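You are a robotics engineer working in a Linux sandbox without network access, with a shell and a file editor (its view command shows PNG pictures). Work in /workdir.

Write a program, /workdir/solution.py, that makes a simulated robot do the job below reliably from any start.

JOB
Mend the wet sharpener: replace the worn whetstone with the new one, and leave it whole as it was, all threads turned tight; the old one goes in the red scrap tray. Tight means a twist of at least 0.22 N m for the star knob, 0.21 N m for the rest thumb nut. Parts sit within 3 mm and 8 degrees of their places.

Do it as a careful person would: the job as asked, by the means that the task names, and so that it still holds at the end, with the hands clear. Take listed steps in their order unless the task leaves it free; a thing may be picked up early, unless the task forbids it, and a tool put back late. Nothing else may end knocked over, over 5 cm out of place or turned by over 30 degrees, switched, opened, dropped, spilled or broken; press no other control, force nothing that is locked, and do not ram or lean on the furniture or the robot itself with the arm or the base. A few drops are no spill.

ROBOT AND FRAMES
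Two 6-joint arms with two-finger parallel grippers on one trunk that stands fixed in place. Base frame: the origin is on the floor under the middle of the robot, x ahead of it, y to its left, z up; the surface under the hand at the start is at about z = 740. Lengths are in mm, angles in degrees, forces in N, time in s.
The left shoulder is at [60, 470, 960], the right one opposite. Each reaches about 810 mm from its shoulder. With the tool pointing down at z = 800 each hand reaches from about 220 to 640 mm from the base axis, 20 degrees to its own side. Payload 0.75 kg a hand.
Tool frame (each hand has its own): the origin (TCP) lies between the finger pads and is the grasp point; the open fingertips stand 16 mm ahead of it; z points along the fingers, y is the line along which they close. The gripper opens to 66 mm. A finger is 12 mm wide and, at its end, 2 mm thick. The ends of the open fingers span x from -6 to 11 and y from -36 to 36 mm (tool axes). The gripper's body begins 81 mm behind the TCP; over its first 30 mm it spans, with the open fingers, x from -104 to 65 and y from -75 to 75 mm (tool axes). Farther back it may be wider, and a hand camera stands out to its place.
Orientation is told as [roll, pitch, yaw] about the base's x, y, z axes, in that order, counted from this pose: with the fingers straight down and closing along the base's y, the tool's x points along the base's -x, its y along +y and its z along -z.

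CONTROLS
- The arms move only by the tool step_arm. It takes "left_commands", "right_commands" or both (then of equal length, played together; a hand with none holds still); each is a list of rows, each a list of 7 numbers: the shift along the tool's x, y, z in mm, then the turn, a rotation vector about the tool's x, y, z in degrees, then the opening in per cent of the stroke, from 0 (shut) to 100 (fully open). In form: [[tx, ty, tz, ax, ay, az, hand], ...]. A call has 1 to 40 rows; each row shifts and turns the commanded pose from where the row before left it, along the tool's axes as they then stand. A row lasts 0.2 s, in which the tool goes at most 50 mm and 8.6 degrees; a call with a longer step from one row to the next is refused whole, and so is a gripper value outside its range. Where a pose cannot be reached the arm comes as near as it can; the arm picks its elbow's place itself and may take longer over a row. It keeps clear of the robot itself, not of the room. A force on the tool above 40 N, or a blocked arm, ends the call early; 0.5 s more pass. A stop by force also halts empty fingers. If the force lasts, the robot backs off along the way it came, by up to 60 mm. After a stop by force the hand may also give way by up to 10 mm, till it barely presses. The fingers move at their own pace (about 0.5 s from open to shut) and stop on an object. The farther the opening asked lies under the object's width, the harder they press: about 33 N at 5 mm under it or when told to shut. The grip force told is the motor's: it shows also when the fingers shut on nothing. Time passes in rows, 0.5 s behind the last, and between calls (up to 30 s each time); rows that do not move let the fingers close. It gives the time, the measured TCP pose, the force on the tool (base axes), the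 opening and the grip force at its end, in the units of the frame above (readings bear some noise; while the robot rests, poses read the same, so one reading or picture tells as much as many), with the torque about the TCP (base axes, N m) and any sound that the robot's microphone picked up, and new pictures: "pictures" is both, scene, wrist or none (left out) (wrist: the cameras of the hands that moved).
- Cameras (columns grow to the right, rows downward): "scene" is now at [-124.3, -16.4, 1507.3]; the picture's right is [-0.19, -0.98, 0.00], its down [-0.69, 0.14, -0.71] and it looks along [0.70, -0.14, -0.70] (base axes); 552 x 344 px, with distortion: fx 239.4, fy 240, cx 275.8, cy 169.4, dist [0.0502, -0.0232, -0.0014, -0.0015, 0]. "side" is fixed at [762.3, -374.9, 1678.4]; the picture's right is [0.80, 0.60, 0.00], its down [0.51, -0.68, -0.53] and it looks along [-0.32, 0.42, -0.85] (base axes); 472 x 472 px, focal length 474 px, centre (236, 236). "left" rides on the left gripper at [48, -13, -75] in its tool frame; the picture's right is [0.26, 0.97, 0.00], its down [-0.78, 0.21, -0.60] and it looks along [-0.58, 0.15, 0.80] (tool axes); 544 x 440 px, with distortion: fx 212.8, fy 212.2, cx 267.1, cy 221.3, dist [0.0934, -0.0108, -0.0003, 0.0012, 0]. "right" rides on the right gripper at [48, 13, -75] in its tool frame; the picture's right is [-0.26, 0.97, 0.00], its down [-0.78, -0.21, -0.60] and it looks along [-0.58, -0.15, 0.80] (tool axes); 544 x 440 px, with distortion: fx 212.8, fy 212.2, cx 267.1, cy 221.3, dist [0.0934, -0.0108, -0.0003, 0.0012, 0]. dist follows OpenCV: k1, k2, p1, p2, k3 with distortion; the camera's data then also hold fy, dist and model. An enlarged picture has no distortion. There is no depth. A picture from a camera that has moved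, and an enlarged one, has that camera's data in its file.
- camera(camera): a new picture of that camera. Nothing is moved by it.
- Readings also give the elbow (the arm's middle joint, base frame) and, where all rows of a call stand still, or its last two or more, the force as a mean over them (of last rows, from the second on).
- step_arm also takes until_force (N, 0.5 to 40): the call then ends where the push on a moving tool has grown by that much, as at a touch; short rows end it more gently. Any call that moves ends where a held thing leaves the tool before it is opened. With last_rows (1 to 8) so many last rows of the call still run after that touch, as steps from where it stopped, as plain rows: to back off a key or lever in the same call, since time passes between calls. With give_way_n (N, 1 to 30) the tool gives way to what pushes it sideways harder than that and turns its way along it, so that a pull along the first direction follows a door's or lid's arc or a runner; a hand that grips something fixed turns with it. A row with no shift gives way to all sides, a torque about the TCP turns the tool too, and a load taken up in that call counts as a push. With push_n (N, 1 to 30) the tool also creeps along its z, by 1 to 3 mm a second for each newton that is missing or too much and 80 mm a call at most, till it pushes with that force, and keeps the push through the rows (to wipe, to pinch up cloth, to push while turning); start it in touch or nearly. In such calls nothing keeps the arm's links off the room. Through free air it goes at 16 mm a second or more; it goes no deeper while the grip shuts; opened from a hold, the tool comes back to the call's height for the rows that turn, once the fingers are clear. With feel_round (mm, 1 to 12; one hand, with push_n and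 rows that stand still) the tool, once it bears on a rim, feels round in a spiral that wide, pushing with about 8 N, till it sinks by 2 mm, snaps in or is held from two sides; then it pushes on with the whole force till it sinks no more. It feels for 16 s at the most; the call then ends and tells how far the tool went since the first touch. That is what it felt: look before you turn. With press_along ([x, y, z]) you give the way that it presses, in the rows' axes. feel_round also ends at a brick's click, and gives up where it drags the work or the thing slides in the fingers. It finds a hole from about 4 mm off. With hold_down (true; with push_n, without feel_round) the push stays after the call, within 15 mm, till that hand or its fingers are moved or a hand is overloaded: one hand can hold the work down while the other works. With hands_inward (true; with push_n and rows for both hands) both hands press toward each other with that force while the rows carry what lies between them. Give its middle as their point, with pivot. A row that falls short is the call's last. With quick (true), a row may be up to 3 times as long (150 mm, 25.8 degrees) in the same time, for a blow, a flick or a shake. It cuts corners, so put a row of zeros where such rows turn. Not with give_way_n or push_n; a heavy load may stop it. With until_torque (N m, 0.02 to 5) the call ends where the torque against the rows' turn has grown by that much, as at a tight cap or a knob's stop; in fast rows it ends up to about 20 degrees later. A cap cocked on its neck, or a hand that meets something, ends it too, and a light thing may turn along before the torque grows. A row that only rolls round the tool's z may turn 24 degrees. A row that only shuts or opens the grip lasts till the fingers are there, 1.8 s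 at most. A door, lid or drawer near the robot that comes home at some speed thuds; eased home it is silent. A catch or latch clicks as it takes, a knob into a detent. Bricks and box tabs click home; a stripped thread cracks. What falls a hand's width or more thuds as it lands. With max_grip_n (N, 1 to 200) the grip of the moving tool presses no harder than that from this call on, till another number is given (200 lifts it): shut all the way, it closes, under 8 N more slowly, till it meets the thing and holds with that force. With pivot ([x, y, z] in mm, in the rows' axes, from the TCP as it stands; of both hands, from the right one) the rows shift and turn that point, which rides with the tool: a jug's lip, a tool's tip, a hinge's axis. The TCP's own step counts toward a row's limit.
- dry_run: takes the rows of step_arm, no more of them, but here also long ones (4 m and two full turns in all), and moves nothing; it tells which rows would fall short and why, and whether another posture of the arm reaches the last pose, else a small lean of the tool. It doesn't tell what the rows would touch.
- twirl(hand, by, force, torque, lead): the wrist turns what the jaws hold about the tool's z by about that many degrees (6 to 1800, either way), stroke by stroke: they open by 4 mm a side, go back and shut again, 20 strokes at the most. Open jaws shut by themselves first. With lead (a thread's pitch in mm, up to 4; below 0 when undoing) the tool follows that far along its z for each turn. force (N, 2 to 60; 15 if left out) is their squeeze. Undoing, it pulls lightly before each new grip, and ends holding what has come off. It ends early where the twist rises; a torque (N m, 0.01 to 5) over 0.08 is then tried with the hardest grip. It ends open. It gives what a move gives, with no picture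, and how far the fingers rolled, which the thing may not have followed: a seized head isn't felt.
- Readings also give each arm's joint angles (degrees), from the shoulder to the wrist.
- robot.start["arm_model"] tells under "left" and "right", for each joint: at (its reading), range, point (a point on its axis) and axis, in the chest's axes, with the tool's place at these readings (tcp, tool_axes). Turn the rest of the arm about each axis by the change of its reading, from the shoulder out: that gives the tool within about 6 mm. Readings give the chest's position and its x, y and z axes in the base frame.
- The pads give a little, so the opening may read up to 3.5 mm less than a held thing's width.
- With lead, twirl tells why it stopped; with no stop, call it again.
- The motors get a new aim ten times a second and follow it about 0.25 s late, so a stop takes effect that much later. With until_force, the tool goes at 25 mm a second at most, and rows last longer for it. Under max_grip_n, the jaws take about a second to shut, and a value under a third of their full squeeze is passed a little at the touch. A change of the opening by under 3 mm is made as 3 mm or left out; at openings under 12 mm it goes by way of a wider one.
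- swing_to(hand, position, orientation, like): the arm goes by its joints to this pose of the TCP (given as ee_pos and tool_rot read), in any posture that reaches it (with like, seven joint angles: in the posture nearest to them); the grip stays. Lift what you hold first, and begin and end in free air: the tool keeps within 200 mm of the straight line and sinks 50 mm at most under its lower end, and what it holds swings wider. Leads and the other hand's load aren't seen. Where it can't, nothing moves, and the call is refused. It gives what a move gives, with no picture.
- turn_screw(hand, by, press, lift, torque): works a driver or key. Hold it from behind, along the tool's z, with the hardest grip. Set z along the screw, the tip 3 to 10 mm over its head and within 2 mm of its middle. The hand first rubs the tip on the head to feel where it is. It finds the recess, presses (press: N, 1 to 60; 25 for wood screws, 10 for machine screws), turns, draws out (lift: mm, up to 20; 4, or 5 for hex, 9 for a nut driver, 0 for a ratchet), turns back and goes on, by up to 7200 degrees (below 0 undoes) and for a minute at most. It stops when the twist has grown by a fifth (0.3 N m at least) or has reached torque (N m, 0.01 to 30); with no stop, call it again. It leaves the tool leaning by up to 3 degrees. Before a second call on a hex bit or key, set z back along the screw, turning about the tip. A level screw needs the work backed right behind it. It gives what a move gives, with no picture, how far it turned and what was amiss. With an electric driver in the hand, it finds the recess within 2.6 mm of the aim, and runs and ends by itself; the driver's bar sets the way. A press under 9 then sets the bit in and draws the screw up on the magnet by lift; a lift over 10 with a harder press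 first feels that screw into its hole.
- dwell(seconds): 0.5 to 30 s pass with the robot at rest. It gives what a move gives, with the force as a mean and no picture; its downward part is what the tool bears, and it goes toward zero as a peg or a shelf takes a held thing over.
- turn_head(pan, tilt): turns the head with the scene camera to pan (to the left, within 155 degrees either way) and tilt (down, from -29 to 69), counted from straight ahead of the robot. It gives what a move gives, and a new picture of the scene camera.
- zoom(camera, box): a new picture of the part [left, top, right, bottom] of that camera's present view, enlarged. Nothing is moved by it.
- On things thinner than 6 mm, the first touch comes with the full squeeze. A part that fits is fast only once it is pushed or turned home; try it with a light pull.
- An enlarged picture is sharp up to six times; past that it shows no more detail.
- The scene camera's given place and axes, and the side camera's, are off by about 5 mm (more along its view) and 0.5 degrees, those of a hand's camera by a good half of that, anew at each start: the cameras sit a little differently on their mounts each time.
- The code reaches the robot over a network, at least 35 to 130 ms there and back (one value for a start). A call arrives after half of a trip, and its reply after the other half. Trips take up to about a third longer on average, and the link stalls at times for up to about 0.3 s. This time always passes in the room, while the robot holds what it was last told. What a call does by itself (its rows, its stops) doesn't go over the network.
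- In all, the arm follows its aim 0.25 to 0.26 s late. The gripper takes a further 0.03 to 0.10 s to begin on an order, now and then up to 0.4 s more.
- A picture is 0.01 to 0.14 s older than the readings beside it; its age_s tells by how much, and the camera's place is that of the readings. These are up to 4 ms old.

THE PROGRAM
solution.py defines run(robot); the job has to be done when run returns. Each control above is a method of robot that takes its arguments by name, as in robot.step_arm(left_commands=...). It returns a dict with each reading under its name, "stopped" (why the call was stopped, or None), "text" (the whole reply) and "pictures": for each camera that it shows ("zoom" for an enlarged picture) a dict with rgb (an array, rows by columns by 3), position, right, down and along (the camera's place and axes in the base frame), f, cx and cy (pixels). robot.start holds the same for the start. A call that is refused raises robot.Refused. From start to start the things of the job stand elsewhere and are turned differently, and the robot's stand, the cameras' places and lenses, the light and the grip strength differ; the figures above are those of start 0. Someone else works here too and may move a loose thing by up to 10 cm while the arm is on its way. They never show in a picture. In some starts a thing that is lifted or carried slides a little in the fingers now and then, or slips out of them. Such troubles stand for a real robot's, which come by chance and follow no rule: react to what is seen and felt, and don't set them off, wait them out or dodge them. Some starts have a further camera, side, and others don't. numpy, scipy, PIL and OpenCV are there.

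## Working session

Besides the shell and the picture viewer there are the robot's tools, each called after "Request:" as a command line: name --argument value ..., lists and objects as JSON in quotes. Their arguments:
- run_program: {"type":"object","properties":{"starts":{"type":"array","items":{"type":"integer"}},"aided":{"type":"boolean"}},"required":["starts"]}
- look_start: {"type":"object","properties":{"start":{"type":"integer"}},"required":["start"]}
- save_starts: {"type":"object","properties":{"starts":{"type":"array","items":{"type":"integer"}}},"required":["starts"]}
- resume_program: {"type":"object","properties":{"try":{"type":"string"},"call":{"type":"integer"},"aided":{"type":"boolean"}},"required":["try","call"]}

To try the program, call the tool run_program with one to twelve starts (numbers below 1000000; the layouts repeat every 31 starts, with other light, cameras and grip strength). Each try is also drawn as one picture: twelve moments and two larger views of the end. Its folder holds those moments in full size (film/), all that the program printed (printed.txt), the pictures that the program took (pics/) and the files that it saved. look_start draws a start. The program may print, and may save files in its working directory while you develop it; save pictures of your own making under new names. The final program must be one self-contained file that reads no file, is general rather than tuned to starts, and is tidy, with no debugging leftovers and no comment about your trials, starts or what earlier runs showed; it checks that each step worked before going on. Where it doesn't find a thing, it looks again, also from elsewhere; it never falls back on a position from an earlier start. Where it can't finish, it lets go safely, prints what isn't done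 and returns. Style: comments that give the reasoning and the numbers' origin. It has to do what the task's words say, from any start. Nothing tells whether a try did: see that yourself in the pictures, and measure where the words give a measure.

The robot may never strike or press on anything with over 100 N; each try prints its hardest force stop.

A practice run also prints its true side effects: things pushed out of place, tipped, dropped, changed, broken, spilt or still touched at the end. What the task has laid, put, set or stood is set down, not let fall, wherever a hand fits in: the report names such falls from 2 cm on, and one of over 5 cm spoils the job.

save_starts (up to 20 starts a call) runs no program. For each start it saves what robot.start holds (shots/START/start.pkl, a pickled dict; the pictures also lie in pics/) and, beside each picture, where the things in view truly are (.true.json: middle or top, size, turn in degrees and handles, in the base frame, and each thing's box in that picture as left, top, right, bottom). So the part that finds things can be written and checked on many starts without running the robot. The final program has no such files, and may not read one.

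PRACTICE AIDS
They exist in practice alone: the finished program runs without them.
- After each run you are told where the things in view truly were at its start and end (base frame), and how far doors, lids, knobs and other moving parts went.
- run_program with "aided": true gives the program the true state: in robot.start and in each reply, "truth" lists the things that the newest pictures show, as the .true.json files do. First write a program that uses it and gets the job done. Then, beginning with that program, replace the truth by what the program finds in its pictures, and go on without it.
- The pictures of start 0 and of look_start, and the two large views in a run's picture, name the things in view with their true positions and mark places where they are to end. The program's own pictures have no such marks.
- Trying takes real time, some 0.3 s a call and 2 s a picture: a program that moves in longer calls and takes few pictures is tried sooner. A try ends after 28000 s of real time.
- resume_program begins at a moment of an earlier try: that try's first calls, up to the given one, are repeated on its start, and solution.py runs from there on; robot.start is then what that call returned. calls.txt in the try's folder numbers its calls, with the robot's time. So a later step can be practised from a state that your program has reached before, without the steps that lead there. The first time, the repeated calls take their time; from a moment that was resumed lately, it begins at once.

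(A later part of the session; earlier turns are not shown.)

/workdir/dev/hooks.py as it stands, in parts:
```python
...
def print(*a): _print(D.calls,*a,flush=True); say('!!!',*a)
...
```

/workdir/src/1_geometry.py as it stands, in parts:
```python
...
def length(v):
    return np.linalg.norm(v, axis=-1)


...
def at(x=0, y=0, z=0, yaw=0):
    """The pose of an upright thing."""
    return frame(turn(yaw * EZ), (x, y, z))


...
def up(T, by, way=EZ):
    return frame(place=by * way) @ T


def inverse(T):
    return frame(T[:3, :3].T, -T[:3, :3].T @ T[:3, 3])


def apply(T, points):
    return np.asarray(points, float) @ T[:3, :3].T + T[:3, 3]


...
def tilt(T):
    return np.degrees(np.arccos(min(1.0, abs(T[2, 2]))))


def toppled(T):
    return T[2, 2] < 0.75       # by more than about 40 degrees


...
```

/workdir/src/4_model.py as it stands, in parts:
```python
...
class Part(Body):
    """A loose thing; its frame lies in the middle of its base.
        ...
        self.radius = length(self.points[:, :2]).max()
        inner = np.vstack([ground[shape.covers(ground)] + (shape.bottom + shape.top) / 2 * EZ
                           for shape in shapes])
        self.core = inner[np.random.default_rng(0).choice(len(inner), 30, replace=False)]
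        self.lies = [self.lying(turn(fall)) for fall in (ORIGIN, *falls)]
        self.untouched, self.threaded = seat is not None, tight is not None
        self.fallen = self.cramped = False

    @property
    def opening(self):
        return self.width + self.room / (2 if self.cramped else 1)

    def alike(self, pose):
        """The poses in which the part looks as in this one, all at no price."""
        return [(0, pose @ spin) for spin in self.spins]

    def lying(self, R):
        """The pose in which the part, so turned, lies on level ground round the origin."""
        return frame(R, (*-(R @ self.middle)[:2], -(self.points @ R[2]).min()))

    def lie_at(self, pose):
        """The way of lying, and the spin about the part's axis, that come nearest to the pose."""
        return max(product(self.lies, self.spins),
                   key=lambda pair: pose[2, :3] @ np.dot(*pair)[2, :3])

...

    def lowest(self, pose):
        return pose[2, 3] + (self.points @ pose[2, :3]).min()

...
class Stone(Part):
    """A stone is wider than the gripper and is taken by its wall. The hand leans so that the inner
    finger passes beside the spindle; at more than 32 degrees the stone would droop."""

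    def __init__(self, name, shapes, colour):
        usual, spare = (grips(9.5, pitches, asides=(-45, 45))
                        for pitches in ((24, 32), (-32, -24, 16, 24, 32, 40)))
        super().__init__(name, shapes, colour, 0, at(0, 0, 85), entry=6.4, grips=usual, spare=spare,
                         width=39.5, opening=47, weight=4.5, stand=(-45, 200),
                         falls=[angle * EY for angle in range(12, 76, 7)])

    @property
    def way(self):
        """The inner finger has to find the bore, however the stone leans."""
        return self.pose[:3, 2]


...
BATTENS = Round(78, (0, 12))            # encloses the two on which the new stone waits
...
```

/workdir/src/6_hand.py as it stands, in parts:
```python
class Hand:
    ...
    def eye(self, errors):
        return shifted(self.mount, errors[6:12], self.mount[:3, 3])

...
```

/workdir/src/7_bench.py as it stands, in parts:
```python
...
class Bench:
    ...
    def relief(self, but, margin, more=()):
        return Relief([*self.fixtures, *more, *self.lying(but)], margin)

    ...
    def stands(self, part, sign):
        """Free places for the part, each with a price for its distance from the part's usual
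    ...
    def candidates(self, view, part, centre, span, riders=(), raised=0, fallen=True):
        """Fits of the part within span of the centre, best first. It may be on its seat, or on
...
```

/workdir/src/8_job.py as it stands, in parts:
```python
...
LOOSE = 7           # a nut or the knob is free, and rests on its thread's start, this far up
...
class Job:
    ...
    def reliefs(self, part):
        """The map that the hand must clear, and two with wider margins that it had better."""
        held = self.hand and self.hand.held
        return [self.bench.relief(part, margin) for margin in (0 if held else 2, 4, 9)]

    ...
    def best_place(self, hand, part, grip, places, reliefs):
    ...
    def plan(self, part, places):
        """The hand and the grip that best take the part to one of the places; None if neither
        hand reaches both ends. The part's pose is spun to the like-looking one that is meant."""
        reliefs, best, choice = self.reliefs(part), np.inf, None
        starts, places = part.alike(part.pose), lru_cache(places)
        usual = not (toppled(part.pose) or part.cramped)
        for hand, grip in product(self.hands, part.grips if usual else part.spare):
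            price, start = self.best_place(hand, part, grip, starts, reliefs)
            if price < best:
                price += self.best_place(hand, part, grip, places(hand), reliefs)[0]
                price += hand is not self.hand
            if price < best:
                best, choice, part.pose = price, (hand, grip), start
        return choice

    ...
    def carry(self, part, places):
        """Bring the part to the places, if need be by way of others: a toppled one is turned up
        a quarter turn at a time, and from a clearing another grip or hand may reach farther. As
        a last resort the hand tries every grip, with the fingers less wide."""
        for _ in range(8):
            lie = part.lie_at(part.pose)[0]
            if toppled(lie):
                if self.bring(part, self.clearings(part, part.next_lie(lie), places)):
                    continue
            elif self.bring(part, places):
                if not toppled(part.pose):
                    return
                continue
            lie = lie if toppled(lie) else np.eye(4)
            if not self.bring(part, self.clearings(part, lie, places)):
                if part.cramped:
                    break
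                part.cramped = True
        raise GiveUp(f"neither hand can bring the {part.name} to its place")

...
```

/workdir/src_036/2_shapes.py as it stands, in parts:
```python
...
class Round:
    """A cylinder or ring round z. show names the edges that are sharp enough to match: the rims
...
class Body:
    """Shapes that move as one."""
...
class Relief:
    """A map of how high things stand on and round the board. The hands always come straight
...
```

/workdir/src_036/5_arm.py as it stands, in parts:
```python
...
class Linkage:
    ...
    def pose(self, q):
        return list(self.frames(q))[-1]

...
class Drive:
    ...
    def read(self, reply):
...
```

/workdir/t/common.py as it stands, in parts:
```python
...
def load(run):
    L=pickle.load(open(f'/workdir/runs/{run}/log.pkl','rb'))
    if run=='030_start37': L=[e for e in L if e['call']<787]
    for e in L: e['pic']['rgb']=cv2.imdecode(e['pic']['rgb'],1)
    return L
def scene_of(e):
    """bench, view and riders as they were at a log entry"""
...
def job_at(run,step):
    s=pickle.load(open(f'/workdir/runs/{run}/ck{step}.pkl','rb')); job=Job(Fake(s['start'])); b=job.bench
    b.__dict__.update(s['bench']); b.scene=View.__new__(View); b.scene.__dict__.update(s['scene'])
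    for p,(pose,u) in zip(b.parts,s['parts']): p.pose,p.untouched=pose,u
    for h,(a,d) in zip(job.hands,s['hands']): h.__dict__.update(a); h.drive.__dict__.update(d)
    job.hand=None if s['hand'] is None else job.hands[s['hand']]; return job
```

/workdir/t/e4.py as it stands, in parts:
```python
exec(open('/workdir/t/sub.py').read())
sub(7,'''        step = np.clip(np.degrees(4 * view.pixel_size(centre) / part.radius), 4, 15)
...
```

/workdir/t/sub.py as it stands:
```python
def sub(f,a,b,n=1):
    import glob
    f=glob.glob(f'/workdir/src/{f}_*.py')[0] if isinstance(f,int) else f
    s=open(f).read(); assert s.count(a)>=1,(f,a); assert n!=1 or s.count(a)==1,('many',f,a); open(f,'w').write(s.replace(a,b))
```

View /workdir/v/a.png

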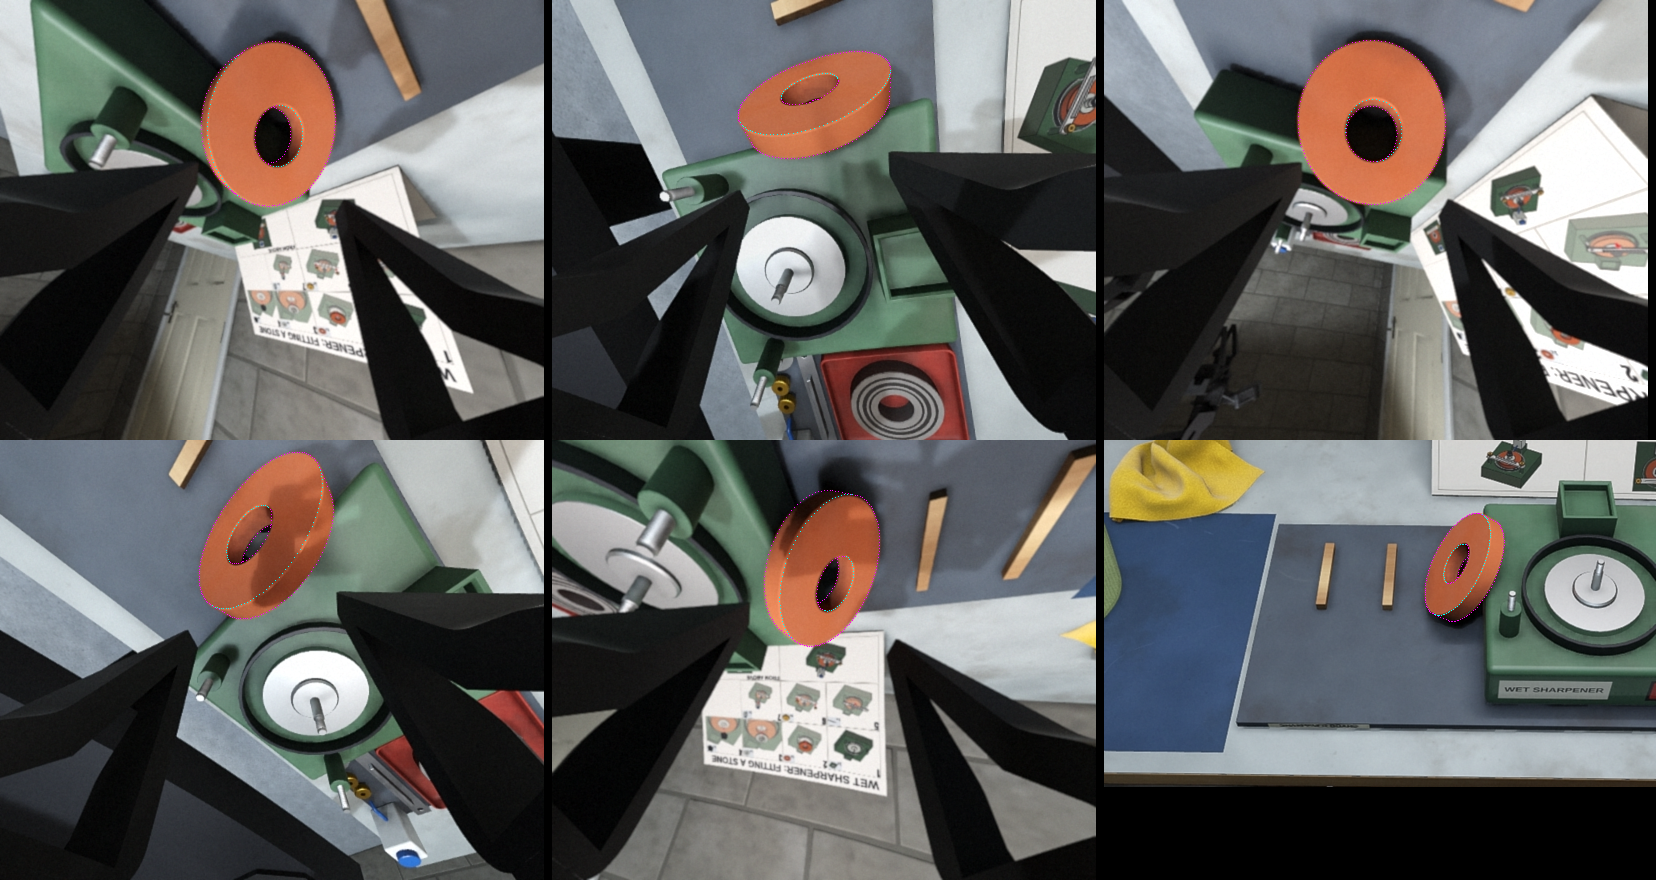

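```bash
cd /workdir; export OMP_NUM_THREADS=1; cat > t/e5.py <<'EOF'
exec(open('/workdir/t/sub.py').read())
sub(4,'''    def lowest(self, pose):''','''    def enclosed(self):
        """The part if it stands; else a drum round it, since a relief knows only upright things."""
        if self.pose[2, 2] > 0.99:
            return self
        middle = apply(self.pose, self.middle) * (1, 1, 0)
        points = apply(self.pose, self.points) - middle
        return Body([Round(length(points[:, :2]).max(), (0, points[:, 2].max()))], at(*middle))

    def lowest(self, pose):''')
sub(7,"return Relief([*self.fixtures, *more, *self.lying(but)], margin)","return Relief([*self.fixtures, *more, *map(Part.enclosed, self.lying(but))], margin)")
EOF
python3 t/e5.py; cat > t/cases.py <<'EOF'
exec(open('/workdir/t/common.py').read())
rng=np.random.default_rng(0)
def simulate(job,p,places,out):
    t0=time.time()
    def bring(part,places):
        c=job.plan(part,places)
        if c is None: out.append('none'); return False
        h,g=c; job.hand=h; a=part.pose@g; job.tried.append(a); g=g@at(*rng.normal(0,.7,3)); h.held=part; h.inhand=inverse(g); pr,place=job.best_place(h,part,g,places(h),job.reliefs(part)); h.held=None
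        if place is None: out.append('NOPLACE'); return False
        part.pose=at(*rng.normal(0,1,2))@place; out.append(f"{h.drive.side[0]}{'c' if part.cramped else ''} {tilt(a):.0f}>{tilt(place@g):.0f} to {place[:3,3].round()} up {place[2,2]:.0f}"); part.cramped=False; return True
    job.bring=bring; ok=True
    try: job.carry(p,places)
    except GiveUp: out.append('GIVEUP'); ok=False
    out.append(f'cpu {time.time()-t0:.0f}'); return ok
if __name__=='__main__':
  for it in sys.argv[1:]:
    run,name,call=it.split(':'); run='036_start'+run
    step=max(int(f.split('ck')[-1][:-4]) for f in glob.glob(f'/workdir/runs/{run}/ck*.pkl')); job=job_at(run,step); b=job.bench
    b.fixtures.append(Body([BATTENS],at(85,275))); p=getattr(b,name); p.untouched=p.threaded=False; L=load(run)
    if call:
        e=[e for e in L if e['call']==int(call)][0]; bb,v,Q,riders=scene_of(e); q=Q[p.name]; c=apply(q.pose,q.middle); c[2]=30
        p.pose=bb.candidates(v,q,c,(110,110),riders)[0][0]
    else: p.pose=[s[1] for e in L for s in e.get('seen',[]) if s[0]==p.name and s[2]][-1]
    places=job.stands(p) if step<11 else (lambda h:p.alike(up(b.tray.pose,4))) if step==11 else (lambda h:p.alike(up(p.seat,LOOSE if p.tight else 0)))
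    out=[f'{run} step {step} at {p.pose[:3,3].round()} axis {p.pose[:3,2].round(1)}']; simulate(job,p,places,out); print(' | '.join(out),flush=True)
EOF
python3 t/cases.py 121:worn:451 128:new:705 124:knob: & python3 t/cases.py 133:knob: 125:knob: 127:knob: ; wait
```

```text
036_start133 step 9 at [ 78. -60. 103.] axis [-0.5  0.4 -0.7] | r 25>52 to [ 102. -130.   90.] up 0 | r 30>60 to [102. -96.  75.] up 1 | r 0>0 to [ 78. -95.  75.] up 1 | cpu 14
036_start125 step 14 at [-79.  45.  90.] axis [-0.9  0.4  0. ] | r 30>60 to [ 78. -96.  75.] up 1 | r 6>6 to [  0.   0. 126.] up 1 | cpu 2
036_start127 step 9 at [114.  85.  95.] axis [ 0. -0. -1.] | l 72>20 to [30. 86. 90.] up 0 | l 60>30 to [  6. 360.   0.] up 1 | l 0>0 to [78. 95. 75.] up 1 | cpu 12
036_start121 step 11 at [  40. -129.   57.] axis [ 0.  -0.9  0.4] | none | r 48>45 to [-33. 216.  55.] up 0 | none | l 21>21 to [-70. 368.  55.] up 0 | none | l 21>21 to [-22. 368.  55.] up 0 | none | l 21>21 to [-50. 340.  55.] up 0 | none | l 21>21 to [-22. 368.  55.] up 0 | none | l 21>21 to [-66. 369.  55.] up 0 | none | l 21>21 to [-62. 344.  55.] up 0 | none | l 21>21 to [-50. 340.  55.] up 0 | GIVEUP | cpu 15
036_start128 step 12 at [ 56. 137.  53.] axis [0.  0.8 0.6] | l 21>32 to [-66. 336.   0.] up 1 | l 32>32 to [ 0.  0. 85.] up 1 | cpu 1
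036_start124 step 14 at [ 77. -61.  75.] axis [-0.  0.  1.] | none | none | rc 39>40 to [  0.   0. 126.] up 1 | cpu 2
```

```bash
cd /workdir; export OMP_NUM_THREADS=1; cat > t/e6.py <<'EOF'
exec(open('/workdir/t/sub.py').read())
sub(4,'''    def alike(self, pose):''','''    @property
    def overturned(self):
        """Whether it has to be turned up before it can be taken as usual."""
        return toppled(self.lie_at(self.pose)[0])

    def alike(self, pose):''')
sub(4,'''    finger passes beside the spindle; at more than 32 degrees the stone would droop."""

''','''    finger passes beside the spindle; at more than 32 degrees the stone would droop."""

    overturned = False      # leaning the other way, the hand takes it however steeply it stands

''')
sub(8,'''        usual = not (toppled(part.pose) or part.cramped)
''','''        usual = not (part.overturned or part.cramped)
''')
sub(8,'''            lie = part.lie_at(part.pose)[0]
            if toppled(lie):
''','''            lie = part.lie_at(part.pose)[0] if part.overturned else np.eye(4)
            if part.overturned:
''')
sub(8,'''                if not toppled(part.pose):
                    return
                continue
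            lie = lie if toppled(lie) else np.eye(4)
''','''                if not toppled(part.pose):
                    return
                continue
''')
EOF
python3 t/e6.py; python3 t/cases.py 121:worn:451 128:new:705 125:knob: & python3 t/cases.py 133:knob:  127:knob: ; wait; sed -n '/def carry/,/def lay_aside/p' src/8_job.py; grep -n "036\|call" runs/036_start121/calls.txt | head -3; tail -3 runs/036_start121/calls.txt; for r in 121 124 125 127 128 133 136; do grep "DROPPED\|END" runs/036_start$r/dbg.txt | cut -c1-80; echo; done
```

```text
036_start133 step 9 at [ 78. -60. 103.] axis [-0.5  0.4 -0.7] | r 25>52 to [ 102. -130.   90.] up 0 | r 30>60 to [102. -96.  75.] up 1 | r 0>0 to [ 78. -95.  75.] up 1 | cpu 11
036_start121 step 11 at [  40. -129.   57.] axis [ 0.  -0.9  0.4] | r 40>24 to [  70. -276.    4.] up 1 | cpu 0
036_start127 step 9 at [114.  85.  95.] axis [ 0. -0. -1.] | l 72>20 to [30. 86. 90.] up 0 | l 60>30 to [  6. 360.   0.] up 1 | l 0>0 to [78. 95. 75.] up 1 | cpu 11
036_start128 step 12 at [ 56. 137.  53.] axis [0.  0.8 0.6] | l 21>32 to [ 0.  0. 85.] up 1 | cpu 0
036_start125 step 14 at [-79.  45.  90.] axis [-0.9  0.4  0. ] | r 30>60 to [ 78. -96.  75.] up 1 | r 6>6 to [  0.   0. 126.] up 1 | cpu 2
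    def carry(self, part, places):
        """Bring the part to the places, if need be by way of others: a toppled one is turned up
        a quarter turn at a time, and from a clearing another grip or hand may reach farther. As
        a last resort the hand tries every grip, with the fingers less wide."""
        for _ in range(8):
            lie = part.lie_at(part.pose)[0] if part.overturned else np.eye(4)
            if part.overturned:
                if self.bring(part, self.clearings(part, part.next_lie(lie), places)):
                    continue
            elif self.bring(part, places):
                if not toppled(part.pose):
                    return
                continue
            if not self.bring(part, self.clearings(part, lie, places)):
                if part.cramped:
                    break
                part.cramped = True
        raise GiveUp(f"neither hand can bring the {part.name} to its place")

    def lay_aside(self, part):
472 952.2 s step_arm
473 952.3 s zoom
474 963.0 s zoom
 387 DROPPED star knob [ 99.64 -79.19 170.66] 17 10
 444 DROPPED worn stone [  80.37 -116.15  190.26] 13 24
 474 !!! END t 952.2 wall 1422 cpu 192

  46 DROPPED drip feeder [ 89.05  99.21 190.47] 7 18
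 368 DROPPED star knob [ 76.85 -59.73 180.19] 5 7
 483 DROPPED stone flange [-91.84 185.84 159.11] 9 18
 533 !!! END t 895.8 wall 1229 cpu 70

  49 DROPPED drip feeder [  50.22 -205.86  180.05] 10 18
 603 DROPPED star knob [ 98.53 -78.35 170.17] 10 11
 634 DROPPED stone flange [ -92.19 -182.42  180.53] 18 10
 787 DROPPED star knob [  3.74  -1.75 170.89] 10 11
1043 !!! END t 1928.7 wall 2630 cpu 433

 144 DROPPED left thumb nut [-97.42 267.8  176.86] 11 9
 369 DROPPED star knob [ 76.53  53.85 173.17] 18 27
 564 !!! END t 1211.2 wall 1577 cpu 148

 275 DROPPED tool rest [ -16.67 -173.4   190.48] 7 12
 456 DROPPED star knob [ 19.21  -8.51 170.24] 7 25
 697 DROPPED new stone [ 97.81 152.07 179.26] 18 27
 731 !!! END t 1627.9 wall 2552 cpu 673

 295 DROPPED tool rest [ -13.65 -173.36  192.83] 7 12
 417 DROPPED star knob [ 24.39 -12.42 171.31] 8 24
 427 !!! END t 779.2 wall 1177 cpu 127

  41 DROPPED drip feeder [  79.38 -100.14  210.27] 7 18
 361 DROPPED star knob [ 73.74  58.32 174.73] 8 12
 615 DROPPED star knob [ 60.71  43.64 173.34] 10 18
1140 !!! END t 1936.4 wall 2672 cpu 155
```

Request:
run_program --starts '[140,141,142,143,144,145,146,147,148,149,150,151]' --aided true

```text
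start 140: the program ran to its end; ended at 1722 s after 1024 calls; force stops 0; side effects: none; picture: runs/037_start140/film.png
truly, at the start (base frame, mm): new whetstone middle [450.0, 325.0, 774.0], turned -90.0 degrees; stone flange middle [365.0, 50.0, 864.0], turned -90.0 degrees; tool rest middle [318.0, 50.0, 874.0], turned -90.0 degrees; drip feeder middle [457.0, 50.0, 891.0], turned -90.0 degrees; star knob middle [365.0, 50.0, 881.0], turned -90.0 degrees; rest thumb nut middle [318.0, 145.0, 881.0], turned -90.0 degrees; rest thumb nut middle [318.0, -45.0, 881.0], turned -90.0 degrees; worn whetstone middle [365.0, 50.0, 847.0], turned -90.0 degrees; red scrap tray top [435.0, -225.0, 756.0], turned 90.0 degrees; wet sharpener middle [390.0, 50.0, 820.0], turned -90.0 degrees; red scrap tray middle [435.0, -225.0, 763.0], turned -90.0 degrees; sharpener board middle [395.0, 50.0, 752.0], turned -90.0 degrees; sharpener leaflet middle [670.0, 27.0, 873.0], turned -93.0 degrees
truly, at the end (base frame, mm): new whetstone middle [365.0, 50.0, 847.0], turned 10.0 degrees; stone flange middle [365.0, 51.0, 864.0], turned 3.0 degrees; tool rest middle [318.0, 51.0, 874.0], turned -90.0 degrees; drip feeder middle [458.0, 51.0, 891.0], turned -90.0 degrees; star knob middle [365.0, 50.0, 881.0], turned -38.0 degrees; rest thumb nut middle [318.0, 145.0, 881.0], turned -45.0 degrees; rest thumb nut middle [318.0, -45.0, 881.0], turned -45.0 degrees; worn whetstone middle [435.0, -224.0, 766.0], turned -56.0 degrees; red scrap tray top [435.0, -225.0, 756.0], turned 90.0 degrees; green boot sock middle [425.0, 708.0, 743.0], its own corners (two of the hem, then the upper outer ends) [[253.0, 753.0, 746.0], [426.0, 622.0, 741.0], [613.0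, 716.0, 742.0], [574.0, 787.0, 745.0]], the middle of its top edge [412.0, 720.0, 742.0], 100% lying open; green boot sock middle [425.0, 836.0, 743.0], its own corners (two of the hem, then the upper outer ends) [[253.0, 881.0, 746.0], [426.0, 750.0, 741.0], [613.0, 844.0, 742.0], [573.0, 915.0, 745.0]], the middle of its top edge [412.0, 848.0, 742.0], 100% lying open
144 Trying to take off the left thumb nut: forced drop.
277 Trying to take off the tool rest: forced drop.
408 Trying to take off the stone flange: forced drop.
437 Trying to put the worn stone in the scrap tray: forced drop.
488 Trying to fit the new stone: forced drop.
579 Trying to fit and tighten the star knob: forced drop.
980 Trying to fit the drip feeder: forced drop.
1024 END t 1721.9 wall 2973 cpu 249

start 141: the program ran to its end; ended at 1977 s after 1174 calls; force stops 0; side effects: none; picture: runs/037_start141/film.png
truly, at the start (base frame, mm): new whetstone middle [450.0, 325.0, 774.0], turned -90.0 degrees; stone flange middle [365.0, 50.0, 864.0], turned -90.0 degrees; tool rest middle [318.0, 50.0, 874.0], turned -90.0 degrees; drip feeder middle [457.0, 50.0, 891.0], turned -90.0 degrees; star knob middle [365.0, 50.0, 881.0], turned -90.0 degrees; rest thumb nut middle [318.0, 145.0, 881.0], turned -90.0 degrees; rest thumb nut middle [318.0, -45.0, 881.0], turned -90.0 degrees; worn whetstone middle [365.0, 50.0, 847.0], turned -90.0 degrees; red scrap tray top [435.0, -225.0, 756.0], turned 90.0 degrees; wet sharpener middle [390.0, 50.0, 820.0], turned -90.0 degrees; sharpener board middle [395.0, 50.0, 752.0], turned -90.0 degrees; red scrap tray middle [435.0, -225.0, 763.0], turned -90.0 degrees; sharpener leaflet middle [697.0, 97.0, 873.0], turned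 -94.0 degrees
truly, at the end (base frame, mm): new whetstone middle [365.0, 51.0, 847.0], turned -32.0 degrees; stone flange middle [365.0, 50.0, 864.0], turned -89.0 degrees; tool rest middle [319.0, 49.0, 874.0], turned -90.0 degrees; drip feeder middle [457.0, 51.0, 891.0], turned -90.0 degrees; star knob middle [365.0, 50.0, 881.0], turned -35.0 degrees; rest thumb nut middle [318.0, 145.0, 881.0], turned -43.0 degrees; rest thumb nut middle [318.0, -45.0, 881.0], turned -55.0 degrees; worn whetstone middle [437.0, -225.0, 766.0], turned -42.0 degrees; red scrap tray top [435.0, -225.0, 756.0], turned 90.0 degrees; green boot sock middle [425.0, 708.0, 743.0], its own corners (two of the hem, then the upper outer ends) [[253.0, 753.0, 746.0], [426.0, 622.0, 741.0], [613.0, 716.0, 742.0], [574.0, 786.0, 745.0]], the middle of its top edge [412.0, 720.0, 742.0], 100% lying open
151 Trying to take off the left thumb nut: forced drop.
281 Trying to take off the tool rest: forced drop.
474 Trying to put the worn stone in the scrap tray: forced drop.
698 Trying to fit the tool rest: forced drop.
811 Trying to fit the tool rest: it does not sit in its place.
1001 Trying to fit and tighten the left thumb nut: forced drop.
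1174 END t 1977.5 wall 3639 cpu 600

start 142: the program ran to its end; ended at 1870 s after 1113 calls; force stops 0; side effects: worn stone was dropped, not set down; picture: runs/037_start142/film.png
truly, at the start (base frame, mm): new whetstone middle [500.0, 375.0, 774.0], turned -90.0 degrees; stone flange middle [415.0, 100.0, 864.0], turned -90.0 degrees; tool rest middle [368.0, 100.0, 874.0], turned -90.0 degrees; drip feeder middle [507.0, 100.0, 891.0], turned -90.0 degrees; star knob middle [415.0, 100.0, 881.0], turned -90.0 degrees; rest thumb nut middle [368.0, 195.0, 881.0], turned -90.0 degrees; rest thumb nut middle [368.0, 5.0, 881.0], turned -90.0 degrees; worn whetstone middle [415.0, 100.0, 847.0], turned -90.0 degrees; red scrap tray top [485.0, -175.0, 756.0], turned 90.0 degrees; wet sharpener middle [440.0, 100.0, 820.0], turned -90.0 degrees; sharpener board middle [445.0, 100.0, 752.0], turned -90.0 degrees; red scrap tray middle [485.0, -175.0, 763.0], turned -90.0 degrees
truly, at the end (base frame, mm): new whetstone middle [415.0, 100.0, 847.0], turned -31.0 degrees; stone flange middle [415.0, 100.0, 864.0], turned -88.0 degrees; tool rest middle [369.0, 100.0, 874.0], turned -90.0 degrees; drip feeder middle [507.0, 101.0, 891.0], turned -90.0 degrees; star knob middle [415.0, 100.0, 881.0], turned -54.0 degrees; rest thumb nut middle [368.0, 195.0, 881.0], turned -46.0 degrees; rest thumb nut middle [368.0, 5.0, 881.0], turned -67.0 degrees; worn whetstone middle [485.0, -174.0, 766.0], turned -119.0 degrees; red scrap tray top [485.0, -175.0, 756.0], turned 90.0 degrees; green boot sock middle [475.0, 758.0, 743.0], its own corners (two of the hem, then the upper outer ends) [[303.0, 803.0, 746.0], [476.0, 672.0, 741.0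], [663.0, 766.0, 742.0], [624.0, 836.0, 745.0]], the middle of its top edge [462.0, 770.0, 742.0], 100% lying open
285 Trying to take off the tool rest: forced drop.
387 Trying to take off the star knob: forced drop.
528 Trying to put the worn stone in the scrap tray: forced drop.
552 Trying to put the worn stone in the scrap tray: forced drop.
670 Trying to fit and tighten the star knob: forced drop.
802 Trying to fit the tool rest: forced drop.
1113 END t 1869.6 wall 2951 cpu 177

start 143: the program ran to its end; ended at 1460 s after 726 calls; force stops 0; side effects: none; picture: runs/037_start143/film.png
truly, at the start (base frame, mm): new whetstone middle [550.0, 125.0, 774.0], turned -90.0 degrees; stone flange middle [465.0, -150.0, 864.0], turned -90.0 degrees; tool rest middle [418.0, -150.0, 874.0], turned -90.0 degrees; drip feeder middle [557.0, -150.0, 891.0], turned -90.0 degrees; star knob middle [465.0, -150.0, 881.0], turned -90.0 degrees; rest thumb nut middle [418.0, -55.0, 881.0], turned -90.0 degrees; rest thumb nut middle [418.0, -245.0, 881.0], turned -90.0 degrees; worn whetstone middle [465.0, -150.0, 847.0], turned -90.0 degrees; red scrap tray top [535.0, -425.0, 756.0], turned 90.0 degrees; wet sharpener middle [490.0, -150.0, 820.0], turned -90.0 degrees; sharpener board middle [495.0, -150.0, 752.0], turned -90.0 degrees; red scrap tray middle [535.0, -425.0, 763.0], turned -90.0 degrees
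truly, at the end (base frame, mm): new whetstone middle [464.0, -150.0, 847.0], turned -46.0 degrees; stone flange middle [465.0, -150.0, 864.0], turned -92.0 degrees; tool rest middle [438.0, -176.0, 868.0], turned -78.0 degrees; drip feeder middle [364.0, -490.0, 788.0], turned -180.0 degrees; star knob middle [465.0, -150.0, 881.0], turned -37.0 degrees; rest thumb nut middle [367.0, -420.0, 760.0], turned -11.0 degrees; rest thumb nut middle [368.0, -381.0, 760.0], turned -157.0 degrees; worn whetstone middle [535.0, -424.0, 766.0], turned -15.0 degrees; red scrap tray top [535.0, -425.0, 756.0], turned 90.0 degrees; green boot sock middle [525.0, 508.0, 743.0], its own corners (two of the hem, then the upper outer ends) [[353.0, 553.0, 746.0], [526.0, 422.0, 741.0], [713.0, 516.0, 742.0], [674.0, 586.0, 745.0]], the middle of its top edge [512.0, 520.0, 742.0], 100% lying open; red scrap tray middle [535.0, -425.0, 763.0], turned -90.0 degrees; green boot sock middle [525.0, 636.0, 743.0], its own corners (two of the hem, then the upper outer ends) [[353.0, 681.0, 746.0], [526.0, 550.0, 741.0], [713.0, 644.0, 742.0], [674.0, 714.0, 745.0]], the middle of its top edge [512.0, 648.0, 742.0], 100% lying open
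287 Trying to take off the tool rest: forced drop.
470 Trying to fit the new stone: forced drop.
696 Trying to fit the tool rest: forced drop.
712 Trying to fit the tool rest: the tool rest is not to be seen.
725 Giving up: neither hand can bring the tool rest to its place. Not done: fit the tool rest; fit and tighten the right thumb nut; fit and tighten the left thumb nut; fit the drip feeder.
726 END t 1460.4 wall 3223 cpu 996

start 144: the program ran to its end; ended at 1794 s after 1039 calls; force stops 0; side effects: none; picture: runs/037_start144/film.png
truly, at the start (base frame, mm): new whetstone middle [500.0, 375.0, 774.0], turned -90.0 degrees; stone flange middle [415.0, 100.0, 864.0], turned -90.0 degrees; tool rest middle [368.0, 100.0, 874.0], turned -90.0 degrees; drip feeder middle [507.0, 100.0, 891.0], turned -90.0 degrees; star knob middle [415.0, 100.0, 881.0], turned -90.0 degrees; rest thumb nut middle [368.0, 195.0, 881.0], turned -90.0 degrees; rest thumb nut middle [368.0, 5.0, 881.0], turned -90.0 degrees; worn whetstone middle [415.0, 100.0, 847.0], turned -90.0 degrees; red scrap tray top [485.0, -175.0, 756.0], turned 90.0 degrees; wet sharpener middle [440.0, 100.0, 820.0], turned -90.0 degrees; sharpener board middle [445.0, 100.0, 752.0], turned -90.0 degrees; red scrap tray middle [485.0, -175.0, 763.0], turned -90.0 degrees
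truly, at the end (base frame, mm): new whetstone middle [415.0, 100.0, 847.0], turned -1.0 degrees; stone flange middle [415.0, 100.0, 864.0], turned -45.0 degrees; tool rest middle [367.0, 101.0, 874.0], turned -90.0 degrees; drip feeder middle [508.0, 100.0, 891.0], turned -90.0 degrees; star knob middle [415.0, 100.0, 881.0], turned -110.0 degrees; rest thumb nut middle [368.0, 195.0, 881.0], turned -46.0 degrees; rest thumb nut middle [368.0, 5.0, 881.0], turned -49.0 degrees; worn whetstone middle [484.0, -176.0, 766.0], turned -104.0 degrees; red scrap tray top [485.0, -175.0, 756.0], turned 90.0 degrees; green boot sock middle [475.0, 758.0, 743.0], its own corners (two of the hem, then the upper outer ends) [[303.0, 803.0, 746.0], [476.0, 672.0, 741.0], [663.0, 766.0, 742.0], [624.0, 836.0, 745.0]], the middle of its top edge [462.0, 770.0, 742.0], 100% lying open
274 Trying to take off the tool rest: forced drop.
457 Trying to put the worn stone in the scrap tray: forced drop.
519 Trying to fit the new stone: forced drop.
576 Trying to fit the stone flange: forced drop.
749 Trying to fit the tool rest: forced drop.
1039 END t 1793.5 wall 2988 cpu 207

start 145: the program ran to its end; ended at 1299 s after 685 calls; force stops 0; side effects: none; picture: runs/037_start145/film.png
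truly, at the start (base frame, mm): new whetstone middle [500.0, 175.0, 774.0], turned -90.0 degrees; stone flange middle [415.0, -100.0, 864.0], turned -90.0 degrees; tool rest middle [368.0, -100.0, 874.0], turned -90.0 degrees; drip feeder middle [507.0, -100.0, 891.0], turned -90.0 degrees; star knob middle [415.0, -100.0, 881.0], turned -90.0 degrees; rest thumb nut middle [368.0, -5.0, 881.0], turned -90.0 degrees; rest thumb nut middle [368.0, -195.0, 881.0], turned -90.0 degrees; worn whetstone middle [415.0, -100.0, 847.0], turned -90.0 degrees; red scrap tray top [485.0, -375.0, 756.0], turned 90.0 degrees; wet sharpener middle [440.0, -100.0, 820.0], turned -90.0 degrees; red scrap tray middle [485.0, -375.0, 763.0], turned -90.0 degrees; sharpener board middle [445.0, -100.0, 752.0], turned -90.0 degrees
truly, at the end (base frame, mm): new whetstone middle [416.0, -100.0, 847.0], turned -94.0 degrees; stone flange middle [415.0, -100.0, 864.0], turned 120.0 degrees; tool rest middle [366.0, -374.0, 761.0], turned -90.0 degrees; drip feeder middle [314.0, -439.0, 788.0], turned 180.0 degrees; star knob middle [627.0, -145.0, 750.0], turned -72.0 degrees; rest thumb nut middle [317.0, -370.0, 760.0], turned -7.0 degrees; rest thumb nut middle [315.0, -331.0, 760.0], turned -84.0 degrees; worn whetstone middle [487.0, -375.0, 766.0], turned -57.0 degrees; red scrap tray top [485.0, -375.0, 756.0], turned 90.0 degrees; green boot sock middle [475.0, 558.0, 743.0], its own corners (two of the hem, then the upper outer ends) [[303.0, 603.0, 746.0], [476.0, 472.0, 741.0], [663.0, 566.0, 742.0], [624.0, 636.0, 745.0]], the middle of its top edge [462.0, 570.0, 742.0], 100% lying open; red scrap tray middle [485.0, -375.0, 763.0], turned -90.0 degrees; green boot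 sock middle [475.0, 686.0, 743.0], its own corners (two of the hem, then the upper outer ends) [[303.0, 731.0, 746.0], [476.0, 600.0, 741.0], [663.0, 694.0, 742.0], [624.0, 764.0, 745.0]], the middle of its top edge [462.0, 698.0, 742.0], 100% lying open
43 Trying to take off the drip feeder: forced drop.
291 Trying to take off the right thumb nut: forced drop.
433 Trying to take off the star knob: forced drop.
492 Trying to put the worn stone in the scrap tray: forced drop.
547 Trying to fit the new stone: forced drop.
653 Trying to fit and tighten the star knob: forced drop.
668 Trying to fit and tighten the star knob: the star knob is not to be seen.
684 Giving up: neither hand can bring the star knob to its place. Not done: fit and tighten the star knob; fit the tool rest; fit and tighten the right thumb nut; fit and tighten the left thumb nut; fit the drip feeder.
685 END t 1298.9 wall 2110 cpu 169

start 146: the program ran to its end; ended at 1850 s after 1090 calls; force stops 0; side effects: none; picture: runs/037_start146/film.png
truly, at the start (base frame, mm): new whetstone middle [500.0, 325.0, 774.0], turned -90.0 degrees; stone flange middle [415.0, 50.0, 864.0], turned -90.0 degrees; tool rest middle [368.0, 50.0, 874.0], turned -90.0 degrees; drip feeder middle [507.0, 50.0, 891.0], turned -90.0 degrees; star knob middle [415.0, 50.0, 881.0], turned -90.0 degrees; rest thumb nut middle [368.0, 145.0, 881.0], turned -90.0 degrees; rest thumb nut middle [368.0, -45.0, 881.0], turned -90.0 degrees; worn whetstone middle [415.0, 50.0, 847.0], turned -90.0 degrees; red scrap tray top [485.0, -225.0, 756.0], turned 90.0 degrees; wet sharpener middle [440.0, 50.0, 820.0], turned -90.0 degrees; sharpener board middle [445.0, 50.0, 752.0], turned -90.0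 degrees; red scrap tray middle [485.0, -225.0, 763.0], turned -90.0 degrees
truly, at the end (base frame, mm): new whetstone middle [415.0, 51.0, 847.0], turned -32.0 degrees; stone flange middle [415.0, 50.0, 864.0], turned -89.0 degrees; tool rest middle [369.0, 49.0, 874.0], turned -90.0 degrees; drip feeder middle [508.0, 50.0, 891.0], turned -90.0 degrees; star knob middle [415.0, 50.0, 881.0], turned 92.0 degrees; rest thumb nut middle [368.0, 145.0, 881.0], turned -46.0 degrees; rest thumb nut middle [368.0, -45.0, 881.0], turned -61.0 degrees; worn whetstone middle [484.0, -225.0, 766.0], turned -74.0 degrees; red scrap tray top [485.0, -225.0, 756.0], turned 90.0 degrees; green boot sock middle [475.0, 708.0, 743.0], its own corners (two of the hem, then the upper outer ends) [[303.0, 753.0, 746.0], [476.0, 622.0, 741.0], [663.0, 716.0, 742.0], [624.0, 786.0, 745.0]], the middle of its top edge [462.0, 720.0, 742.0], 100% lying open
47 Trying to take off the drip feeder: forced drop.
336 Trying to take off the tool rest: forced drop.
467 Trying to take off the star knob: forced drop.
524 Trying to put the worn stone in the scrap tray: forced drop.
645 Trying to fit and tighten the star knob: forced drop.
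1046 Trying to fit the drip feeder: forced drop.
1090 END t 1850.0 wall 3054 cpu 308

start 147: the program ran to its end; ended at 986 s after 583 calls; force stops 0; side effects: none; picture: runs/037_start147/film.png
truly, at the start (base frame, mm): new whetstone middle [550.0, 175.0, 774.0], turned -90.0 degrees; stone flange middle [465.0, -100.0, 864.0], turned -90.0 degrees; tool rest middle [418.0, -100.0, 874.0], turned -90.0 degrees; drip feeder middle [557.0, -100.0, 891.0], turned -90.0 degrees; star knob middle [465.0, -100.0, 881.0], turned -90.0 degrees; rest thumb nut middle [418.0, -5.0, 881.0], turned -90.0 degrees; rest thumb nut middle [418.0, -195.0, 881.0], turned -90.0 degrees; worn whetstone middle [465.0, -100.0, 847.0], turned -90.0 degrees; red scrap tray top [535.0, -375.0, 756.0], turned 90.0 degrees; wet sharpener middle [490.0, -100.0, 820.0], turned -90.0 degrees; red scrap tray middle [535.0, -375.0, 763.0], turned -90.0 degrees; sharpener board middle [495.0, -100.0, 752.0], turned -90.0 degrees; sharpener leaflet middle [788.0, -164.0, 873.0], turned -84.0 degrees
truly, at the end (base frame, mm): new whetstone middle [465.0, -100.0, 847.0], turned -46.0 degrees; stone flange middle [465.0, -100.0, 864.0], turned 120.0 degrees; tool rest middle [419.0, -374.0, 761.0], turned -90.0 degrees; drip feeder middle [364.0, -441.0, 788.0], turned 180.0 degrees; star knob middle [501.0, -265.0, 762.0], turned -155.0 degrees; rest thumb nut middle [367.0, -370.0, 760.0], turned -1.0 degrees; rest thumb nut middle [368.0, -331.0, 760.0], turned -32.0 degrees; worn whetstone middle [536.0, -374.0, 766.0], turned -50.0 degrees; red scrap tray top [535.0, -375.0, 756.0], turned 90.0 degrees; green boot sock middle [525.0, 558.0, 743.0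], its own corners (two of the hem, then the upper outer ends) [[353.0, 603.0, 746.0], [526.0, 472.0, 741.0], [713.0, 566.0, 742.0], [674.0, 636.0, 745.0]], the middle of its top edge [512.0, 570.0, 742.0], 100% lying open; red scrap tray middle [535.0, -375.0, 763.0], turned -90.0 degrees; green boot sock middle [525.0, 686.0, 743.0], its own corners (two of the hem, then the upper outer ends) [[353.0, 731.0, 746.0], [526.0, 600.0, 741.0], [713.0, 694.0, 742.0], [674.0, 764.0, 745.0]], the middle of its top edge [512.0, 698.0, 742.0], 100% lying open
459 Trying to put the worn stone in the scrap tray: forced drop.
582 Giving up: neither hand can bring the star knob to its place. Not done: fit and tighten the star knob; fit the tool rest; fit and tighten the right thumb nut; fit and tighten the left thumb nut; fit the drip feeder.
583 END t 986.1 wall 1601 cpu 90

start 148: the program ran to its end; ended at 1567 s after 969 calls; force stops 0; side effects: none; picture: runs/037_start148/film.png
truly, at the start (base frame, mm): new whetstone middle [450.0, 225.0, 774.0], turned -90.0 degrees; stone flange middle [365.0, -50.0, 864.0], turned -90.0 degrees; tool rest middle [318.0, -50.0, 874.0], turned -90.0 degrees; drip feeder middle [457.0, -50.0, 891.0], turned -90.0 degrees; star knob middle [365.0, -50.0, 881.0], turned -90.0 degrees; rest thumb nut middle [318.0, 45.0, 881.0], turned -90.0 degrees; rest thumb nut middle [318.0, -145.0, 881.0], turned -90.0 degrees; worn whetstone middle [365.0, -50.0, 847.0], turned -90.0 degrees; red scrap tray top [435.0, -325.0, 756.0], turned 90.0 degrees; wet sharpener middle [390.0, -50.0, 820.0], turned -90.0 degrees; sharpener board middle [395.0, -50.0, 752.0], turned -90.0 degrees; red scrap tray middle [435.0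, -325.0, 763.0], turned -90.0 degrees
truly, at the end (base frame, mm): new whetstone middle [365.0, -50.0, 847.0], turned -32.0 degrees; stone flange middle [365.0, -50.0, 864.0], turned -109.0 degrees; tool rest middle [319.0, -49.0, 874.0], turned -90.0 degrees; drip feeder middle [457.0, -51.0, 891.0], turned -90.0 degrees; star knob middle [365.0, -50.0, 881.0], turned -107.0 degrees; rest thumb nut middle [318.0, 45.0, 881.0], turned -63.0 degrees; rest thumb nut middle [318.0, -145.0, 881.0], turned -42.0 degrees; worn whetstone middle [437.0, -326.0, 766.0], turned -29.0 degrees; red scrap tray top [435.0, -325.0, 756.0], turned 90.0 degrees; green boot sock middle [425.0, 608.0, 743.0], its own corners (two of the hem, then the upper outer ends) [[253.0, 653.0, 746.0], [426.0, 522.0, 741.0], [613.0, 616.0, 742.0], [574.0, 686.0, 745.0]], the middle of its top edge [412.0, 620.0, 742.0], 100% lying open; red scrap tray middle [435.0, -325.0, 763.0], turned -90.0 degrees; green boot sock middle [425.0, 736.0, 743.0], its own corners (two of the hem, then the upper outer ends) [[253.0, 781.0, 746.0], [426.0, 650.0, 741.0], [613.0, 744.0, 742.0], [574.0, 814.0, 745.0]], the middle of its top edge [412.0, 748.0, 742.0], 100% lying open
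372 Trying to take off the star knob: forced drop.
515 Trying to fit the stone flange: forced drop.
571 Trying to fit and tighten the star knob: forced drop.
969 END t 1567.4 wall 2591 cpu 87

start 149: the program ran to its end; ended at 1700 s after 997 calls; force stops 0; side effects: none; picture: runs/037_start149/film.png
truly, at the start (base frame, mm): new whetstone middle [500.0, 375.0, 774.0], turned -90.0 degrees; stone flange middle [415.0, 100.0, 864.0], turned -90.0 degrees; tool rest middle [368.0, 100.0, 874.0], turned -90.0 degrees; drip feeder middle [507.0, 100.0, 891.0], turned -90.0 degrees; star knob middle [415.0, 100.0, 881.0], turned -90.0 degrees; rest thumb nut middle [368.0, 195.0, 881.0], turned -90.0 degrees; rest thumb nut middle [368.0, 5.0, 881.0], turned -90.0 degrees; worn whetstone middle [415.0, 100.0, 847.0], turned -90.0 degrees; red scrap tray top [485.0, -175.0, 756.0], turned 90.0 degrees; wet sharpener middle [440.0, 100.0, 820.0], turned -90.0 degrees; sharpener board middle [445.0, 100.0, 752.0], turned -90.0 degrees; red scrap tray middle [485.0, -175.0, 763.0], turned -90.0 degrees
truly, at the end (base frame, mm): new whetstone middle [415.0, 99.0, 847.0], turned 9.0 degrees; stone flange middle [415.0, 100.0, 864.0], turned -104.0 degrees; tool rest middle [367.0, 100.0, 874.0], turned -90.0 degrees; drip feeder middle [507.0, 100.0, 891.0], turned -90.0 degrees; star knob middle [415.0, 100.0, 881.0], turned 92.0 degrees; rest thumb nut middle [368.0, 195.0, 881.0], turned -64.0 degrees; rest thumb nut middle [368.0, 5.0, 881.0], turned -49.0 degrees; worn whetstone middle [485.0, -175.0, 766.0], turned -30.0 degrees; red scrap tray top [485.0, -175.0, 756.0], turned 90.0 degrees; green boot sock middle [475.0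, 758.0, 743.0], its own corners (two of the hem, then the upper outer ends) [[303.0, 803.0, 746.0], [476.0, 672.0, 741.0], [663.0, 766.0, 742.0], [624.0, 837.0, 745.0]], the middle of its top edge [462.0, 770.0, 742.0], 100% lying open
272 Trying to take off the tool rest: forced drop.
402 Trying to take off the star knob: forced drop.
515 Trying to fit the new stone: forced drop.
997 END t 1700.0 wall 2932 cpu 180

start 150: the program ran to its end; ended at 1740 s after 1147 calls; force stops 0; side effects: worn stone was dropped, not set down; picture: runs/037_start150/film.png
truly, at the start (base frame, mm): new whetstone middle [550.0, 225.0, 774.0], turned -90.0 degrees; stone flange middle [465.0, -50.0, 864.0], turned -90.0 degrees; tool rest middle [418.0, -50.0, 874.0], turned -90.0 degrees; drip feeder middle [557.0, -50.0, 891.0], turned -90.0 degrees; star knob middle [465.0, -50.0, 881.0], turned -90.0 degrees; rest thumb nut middle [418.0, 45.0, 881.0], turned -90.0 degrees; rest thumb nut middle [418.0, -145.0, 881.0], turned -90.0 degrees; worn whetstone middle [465.0, -50.0, 847.0], turned -90.0 degrees; red scrap tray top [535.0, -325.0, 756.0], turned 90.0 degrees; wet sharpener middle [490.0, -50.0, 820.0], turned -90.0 degrees; red scrap tray middle [535.0, -325.0, 763.0], turned -90.0 degrees; sharpener board middle [495.0, -50.0, 752.0], turned -90.0 degrees
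truly, at the end (base frame, mm): new whetstone middle [465.0, -49.0, 847.0], turned 79.0 degrees; stone flange middle [465.0, -50.0, 864.0], turned -120.0 degrees; tool rest middle [418.0, -49.0, 874.0], turned -89.0 degrees; drip feeder middle [556.0, -50.0, 891.0], turned -90.0 degrees; star knob middle [465.0, -50.0, 881.0], turned -36.0 degrees; rest thumb nut middle [418.0, 45.0, 881.0], turned -44.0 degrees; rest thumb nut middle [418.0, -145.0, 881.0], turned -64.0 degrees; worn whetstone middle [536.0, -324.0, 766.0], turned -71.0 degrees; red scrap tray top [535.0, -325.0, 756.0], turned 90.0 degrees; green boot sock middle [525.0, 608.0, 743.0], its own corners (two of the hem, then the upper outer ends) [[353.0, 653.0, 746.0], [526.0, 522.0, 741.0], [713.0, 616.0, 742.0], [674.0, 686.0, 745.0]], the middle of its top edge [512.0, 620.0, 742.0], 100% lying open; red scrap tray middle [535.0, -325.0, 763.0], turned -90.0 degrees
452 Trying to put the worn stone in the scrap tray: forced drop.
475 Trying to put the worn stone in the scrap tray: forced drop.
526 Trying to fit the new stone: forced drop.
620 Trying to fit and tighten the star knob: forced drop.
815 Trying to fit and tighten the right thumb nut: forced drop.
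1147 END t 1740.4 wall 2728 cpu 113

start 151: the program ran to its end; ended at 2216 s after 1264 calls; force stops 0; side effects: none; picture: runs/037_start151/film.png
truly, at the start (base frame, mm): new whetstone middle [450.0, 175.0, 774.0], turned -90.0 degrees; stone flange middle [365.0, -100.0, 864.0], turned -90.0 degrees; tool rest middle [318.0, -100.0, 874.0], turned -90.0 degrees; drip feeder middle [457.0, -100.0, 891.0], turned -90.0 degrees; star knob middle [365.0, -100.0, 881.0], turned -90.0 degrees; rest thumb nut middle [318.0, -5.0, 881.0], turned -90.0 degrees; rest thumb nut middle [318.0, -195.0, 881.0], turned -90.0 degrees; worn whetstone middle [365.0, -100.0, 847.0], turned -90.0 degrees; red scrap tray top [435.0, -375.0, 756.0], turned 90.0 degrees; wet sharpener middle [390.0, -100.0, 820.0], turned -90.0 degrees; sharpener board middle [395.0, -100.0, 752.0], turned -90.0 degrees
truly, at the end (base frame, mm): new whetstone middle [365.0, -100.0, 847.0], turned -31.0 degrees; stone flange middle [365.0, -99.0, 864.0], turned 87.0 degrees; tool rest middle [318.0, -101.0, 874.0], turned -90.0 degrees; drip feeder middle [458.0, -100.0, 891.0], turned -90.0 degrees; star knob middle [365.0, -100.0, 881.0], turned 172.0 degrees; rest thumb nut middle [318.0, -5.0, 881.0], turned -83.0 degrees; rest thumb nut middle [318.0, -195.0, 881.0], turned -66.0 degrees; worn whetstone middle [439.0, -373.0, 766.0], turned 76.0 degrees; red scrap tray top [435.0, -375.0, 756.0], turned 90.0 degrees; green boot sock middle [425.0, 558.0, 743.0], its own corners (two of the hem, then the upper outer ends) [[253.0, 603.0, 746.0], [426.0, 472.0, 741.0], [613.0, 566.0, 742.0], [574.0, 636.0, 745.0]], the middle of its top edge [412.0,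 570.0, 742.0], 100% lying open; red scrap tray middle [435.0, -375.0, 763.0], turned -90.0 degrees; green boot sock middle [425.0, 686.0, 743.0], its own corners (two of the hem, then the upper outer ends) [[253.0, 731.0, 746.0], [426.0, 600.0, 741.0], [613.0, 694.0, 742.0], [574.0, 764.0, 745.0]], the middle of its top edge [412.0, 698.0, 742.0], 100% lying open
150 Trying to take off the left thumb nut: forced drop.
391 Trying to take off the star knob: forced drop.
446 Trying to take off the star knob: it is not between the fingers.
566 Trying to put the worn stone in the scrap tray: forced drop.
590 Trying to put the worn stone in the scrap tray: forced drop.
719 Trying to fit and tighten the star knob: forced drop.
883 Trying to fit the tool rest: forced drop.
898 Trying to fit the tool rest: it is not between the fingers.
1065 Trying to fit and tighten the left thumb nut: stopped in row 10 (left hand): the held thing left the tool; the commanded pose is now the measured one.
1207 Trying to fit the drip feeder: forced drop.
1264 END t 2215.8 wall 3606 cpu 334
```

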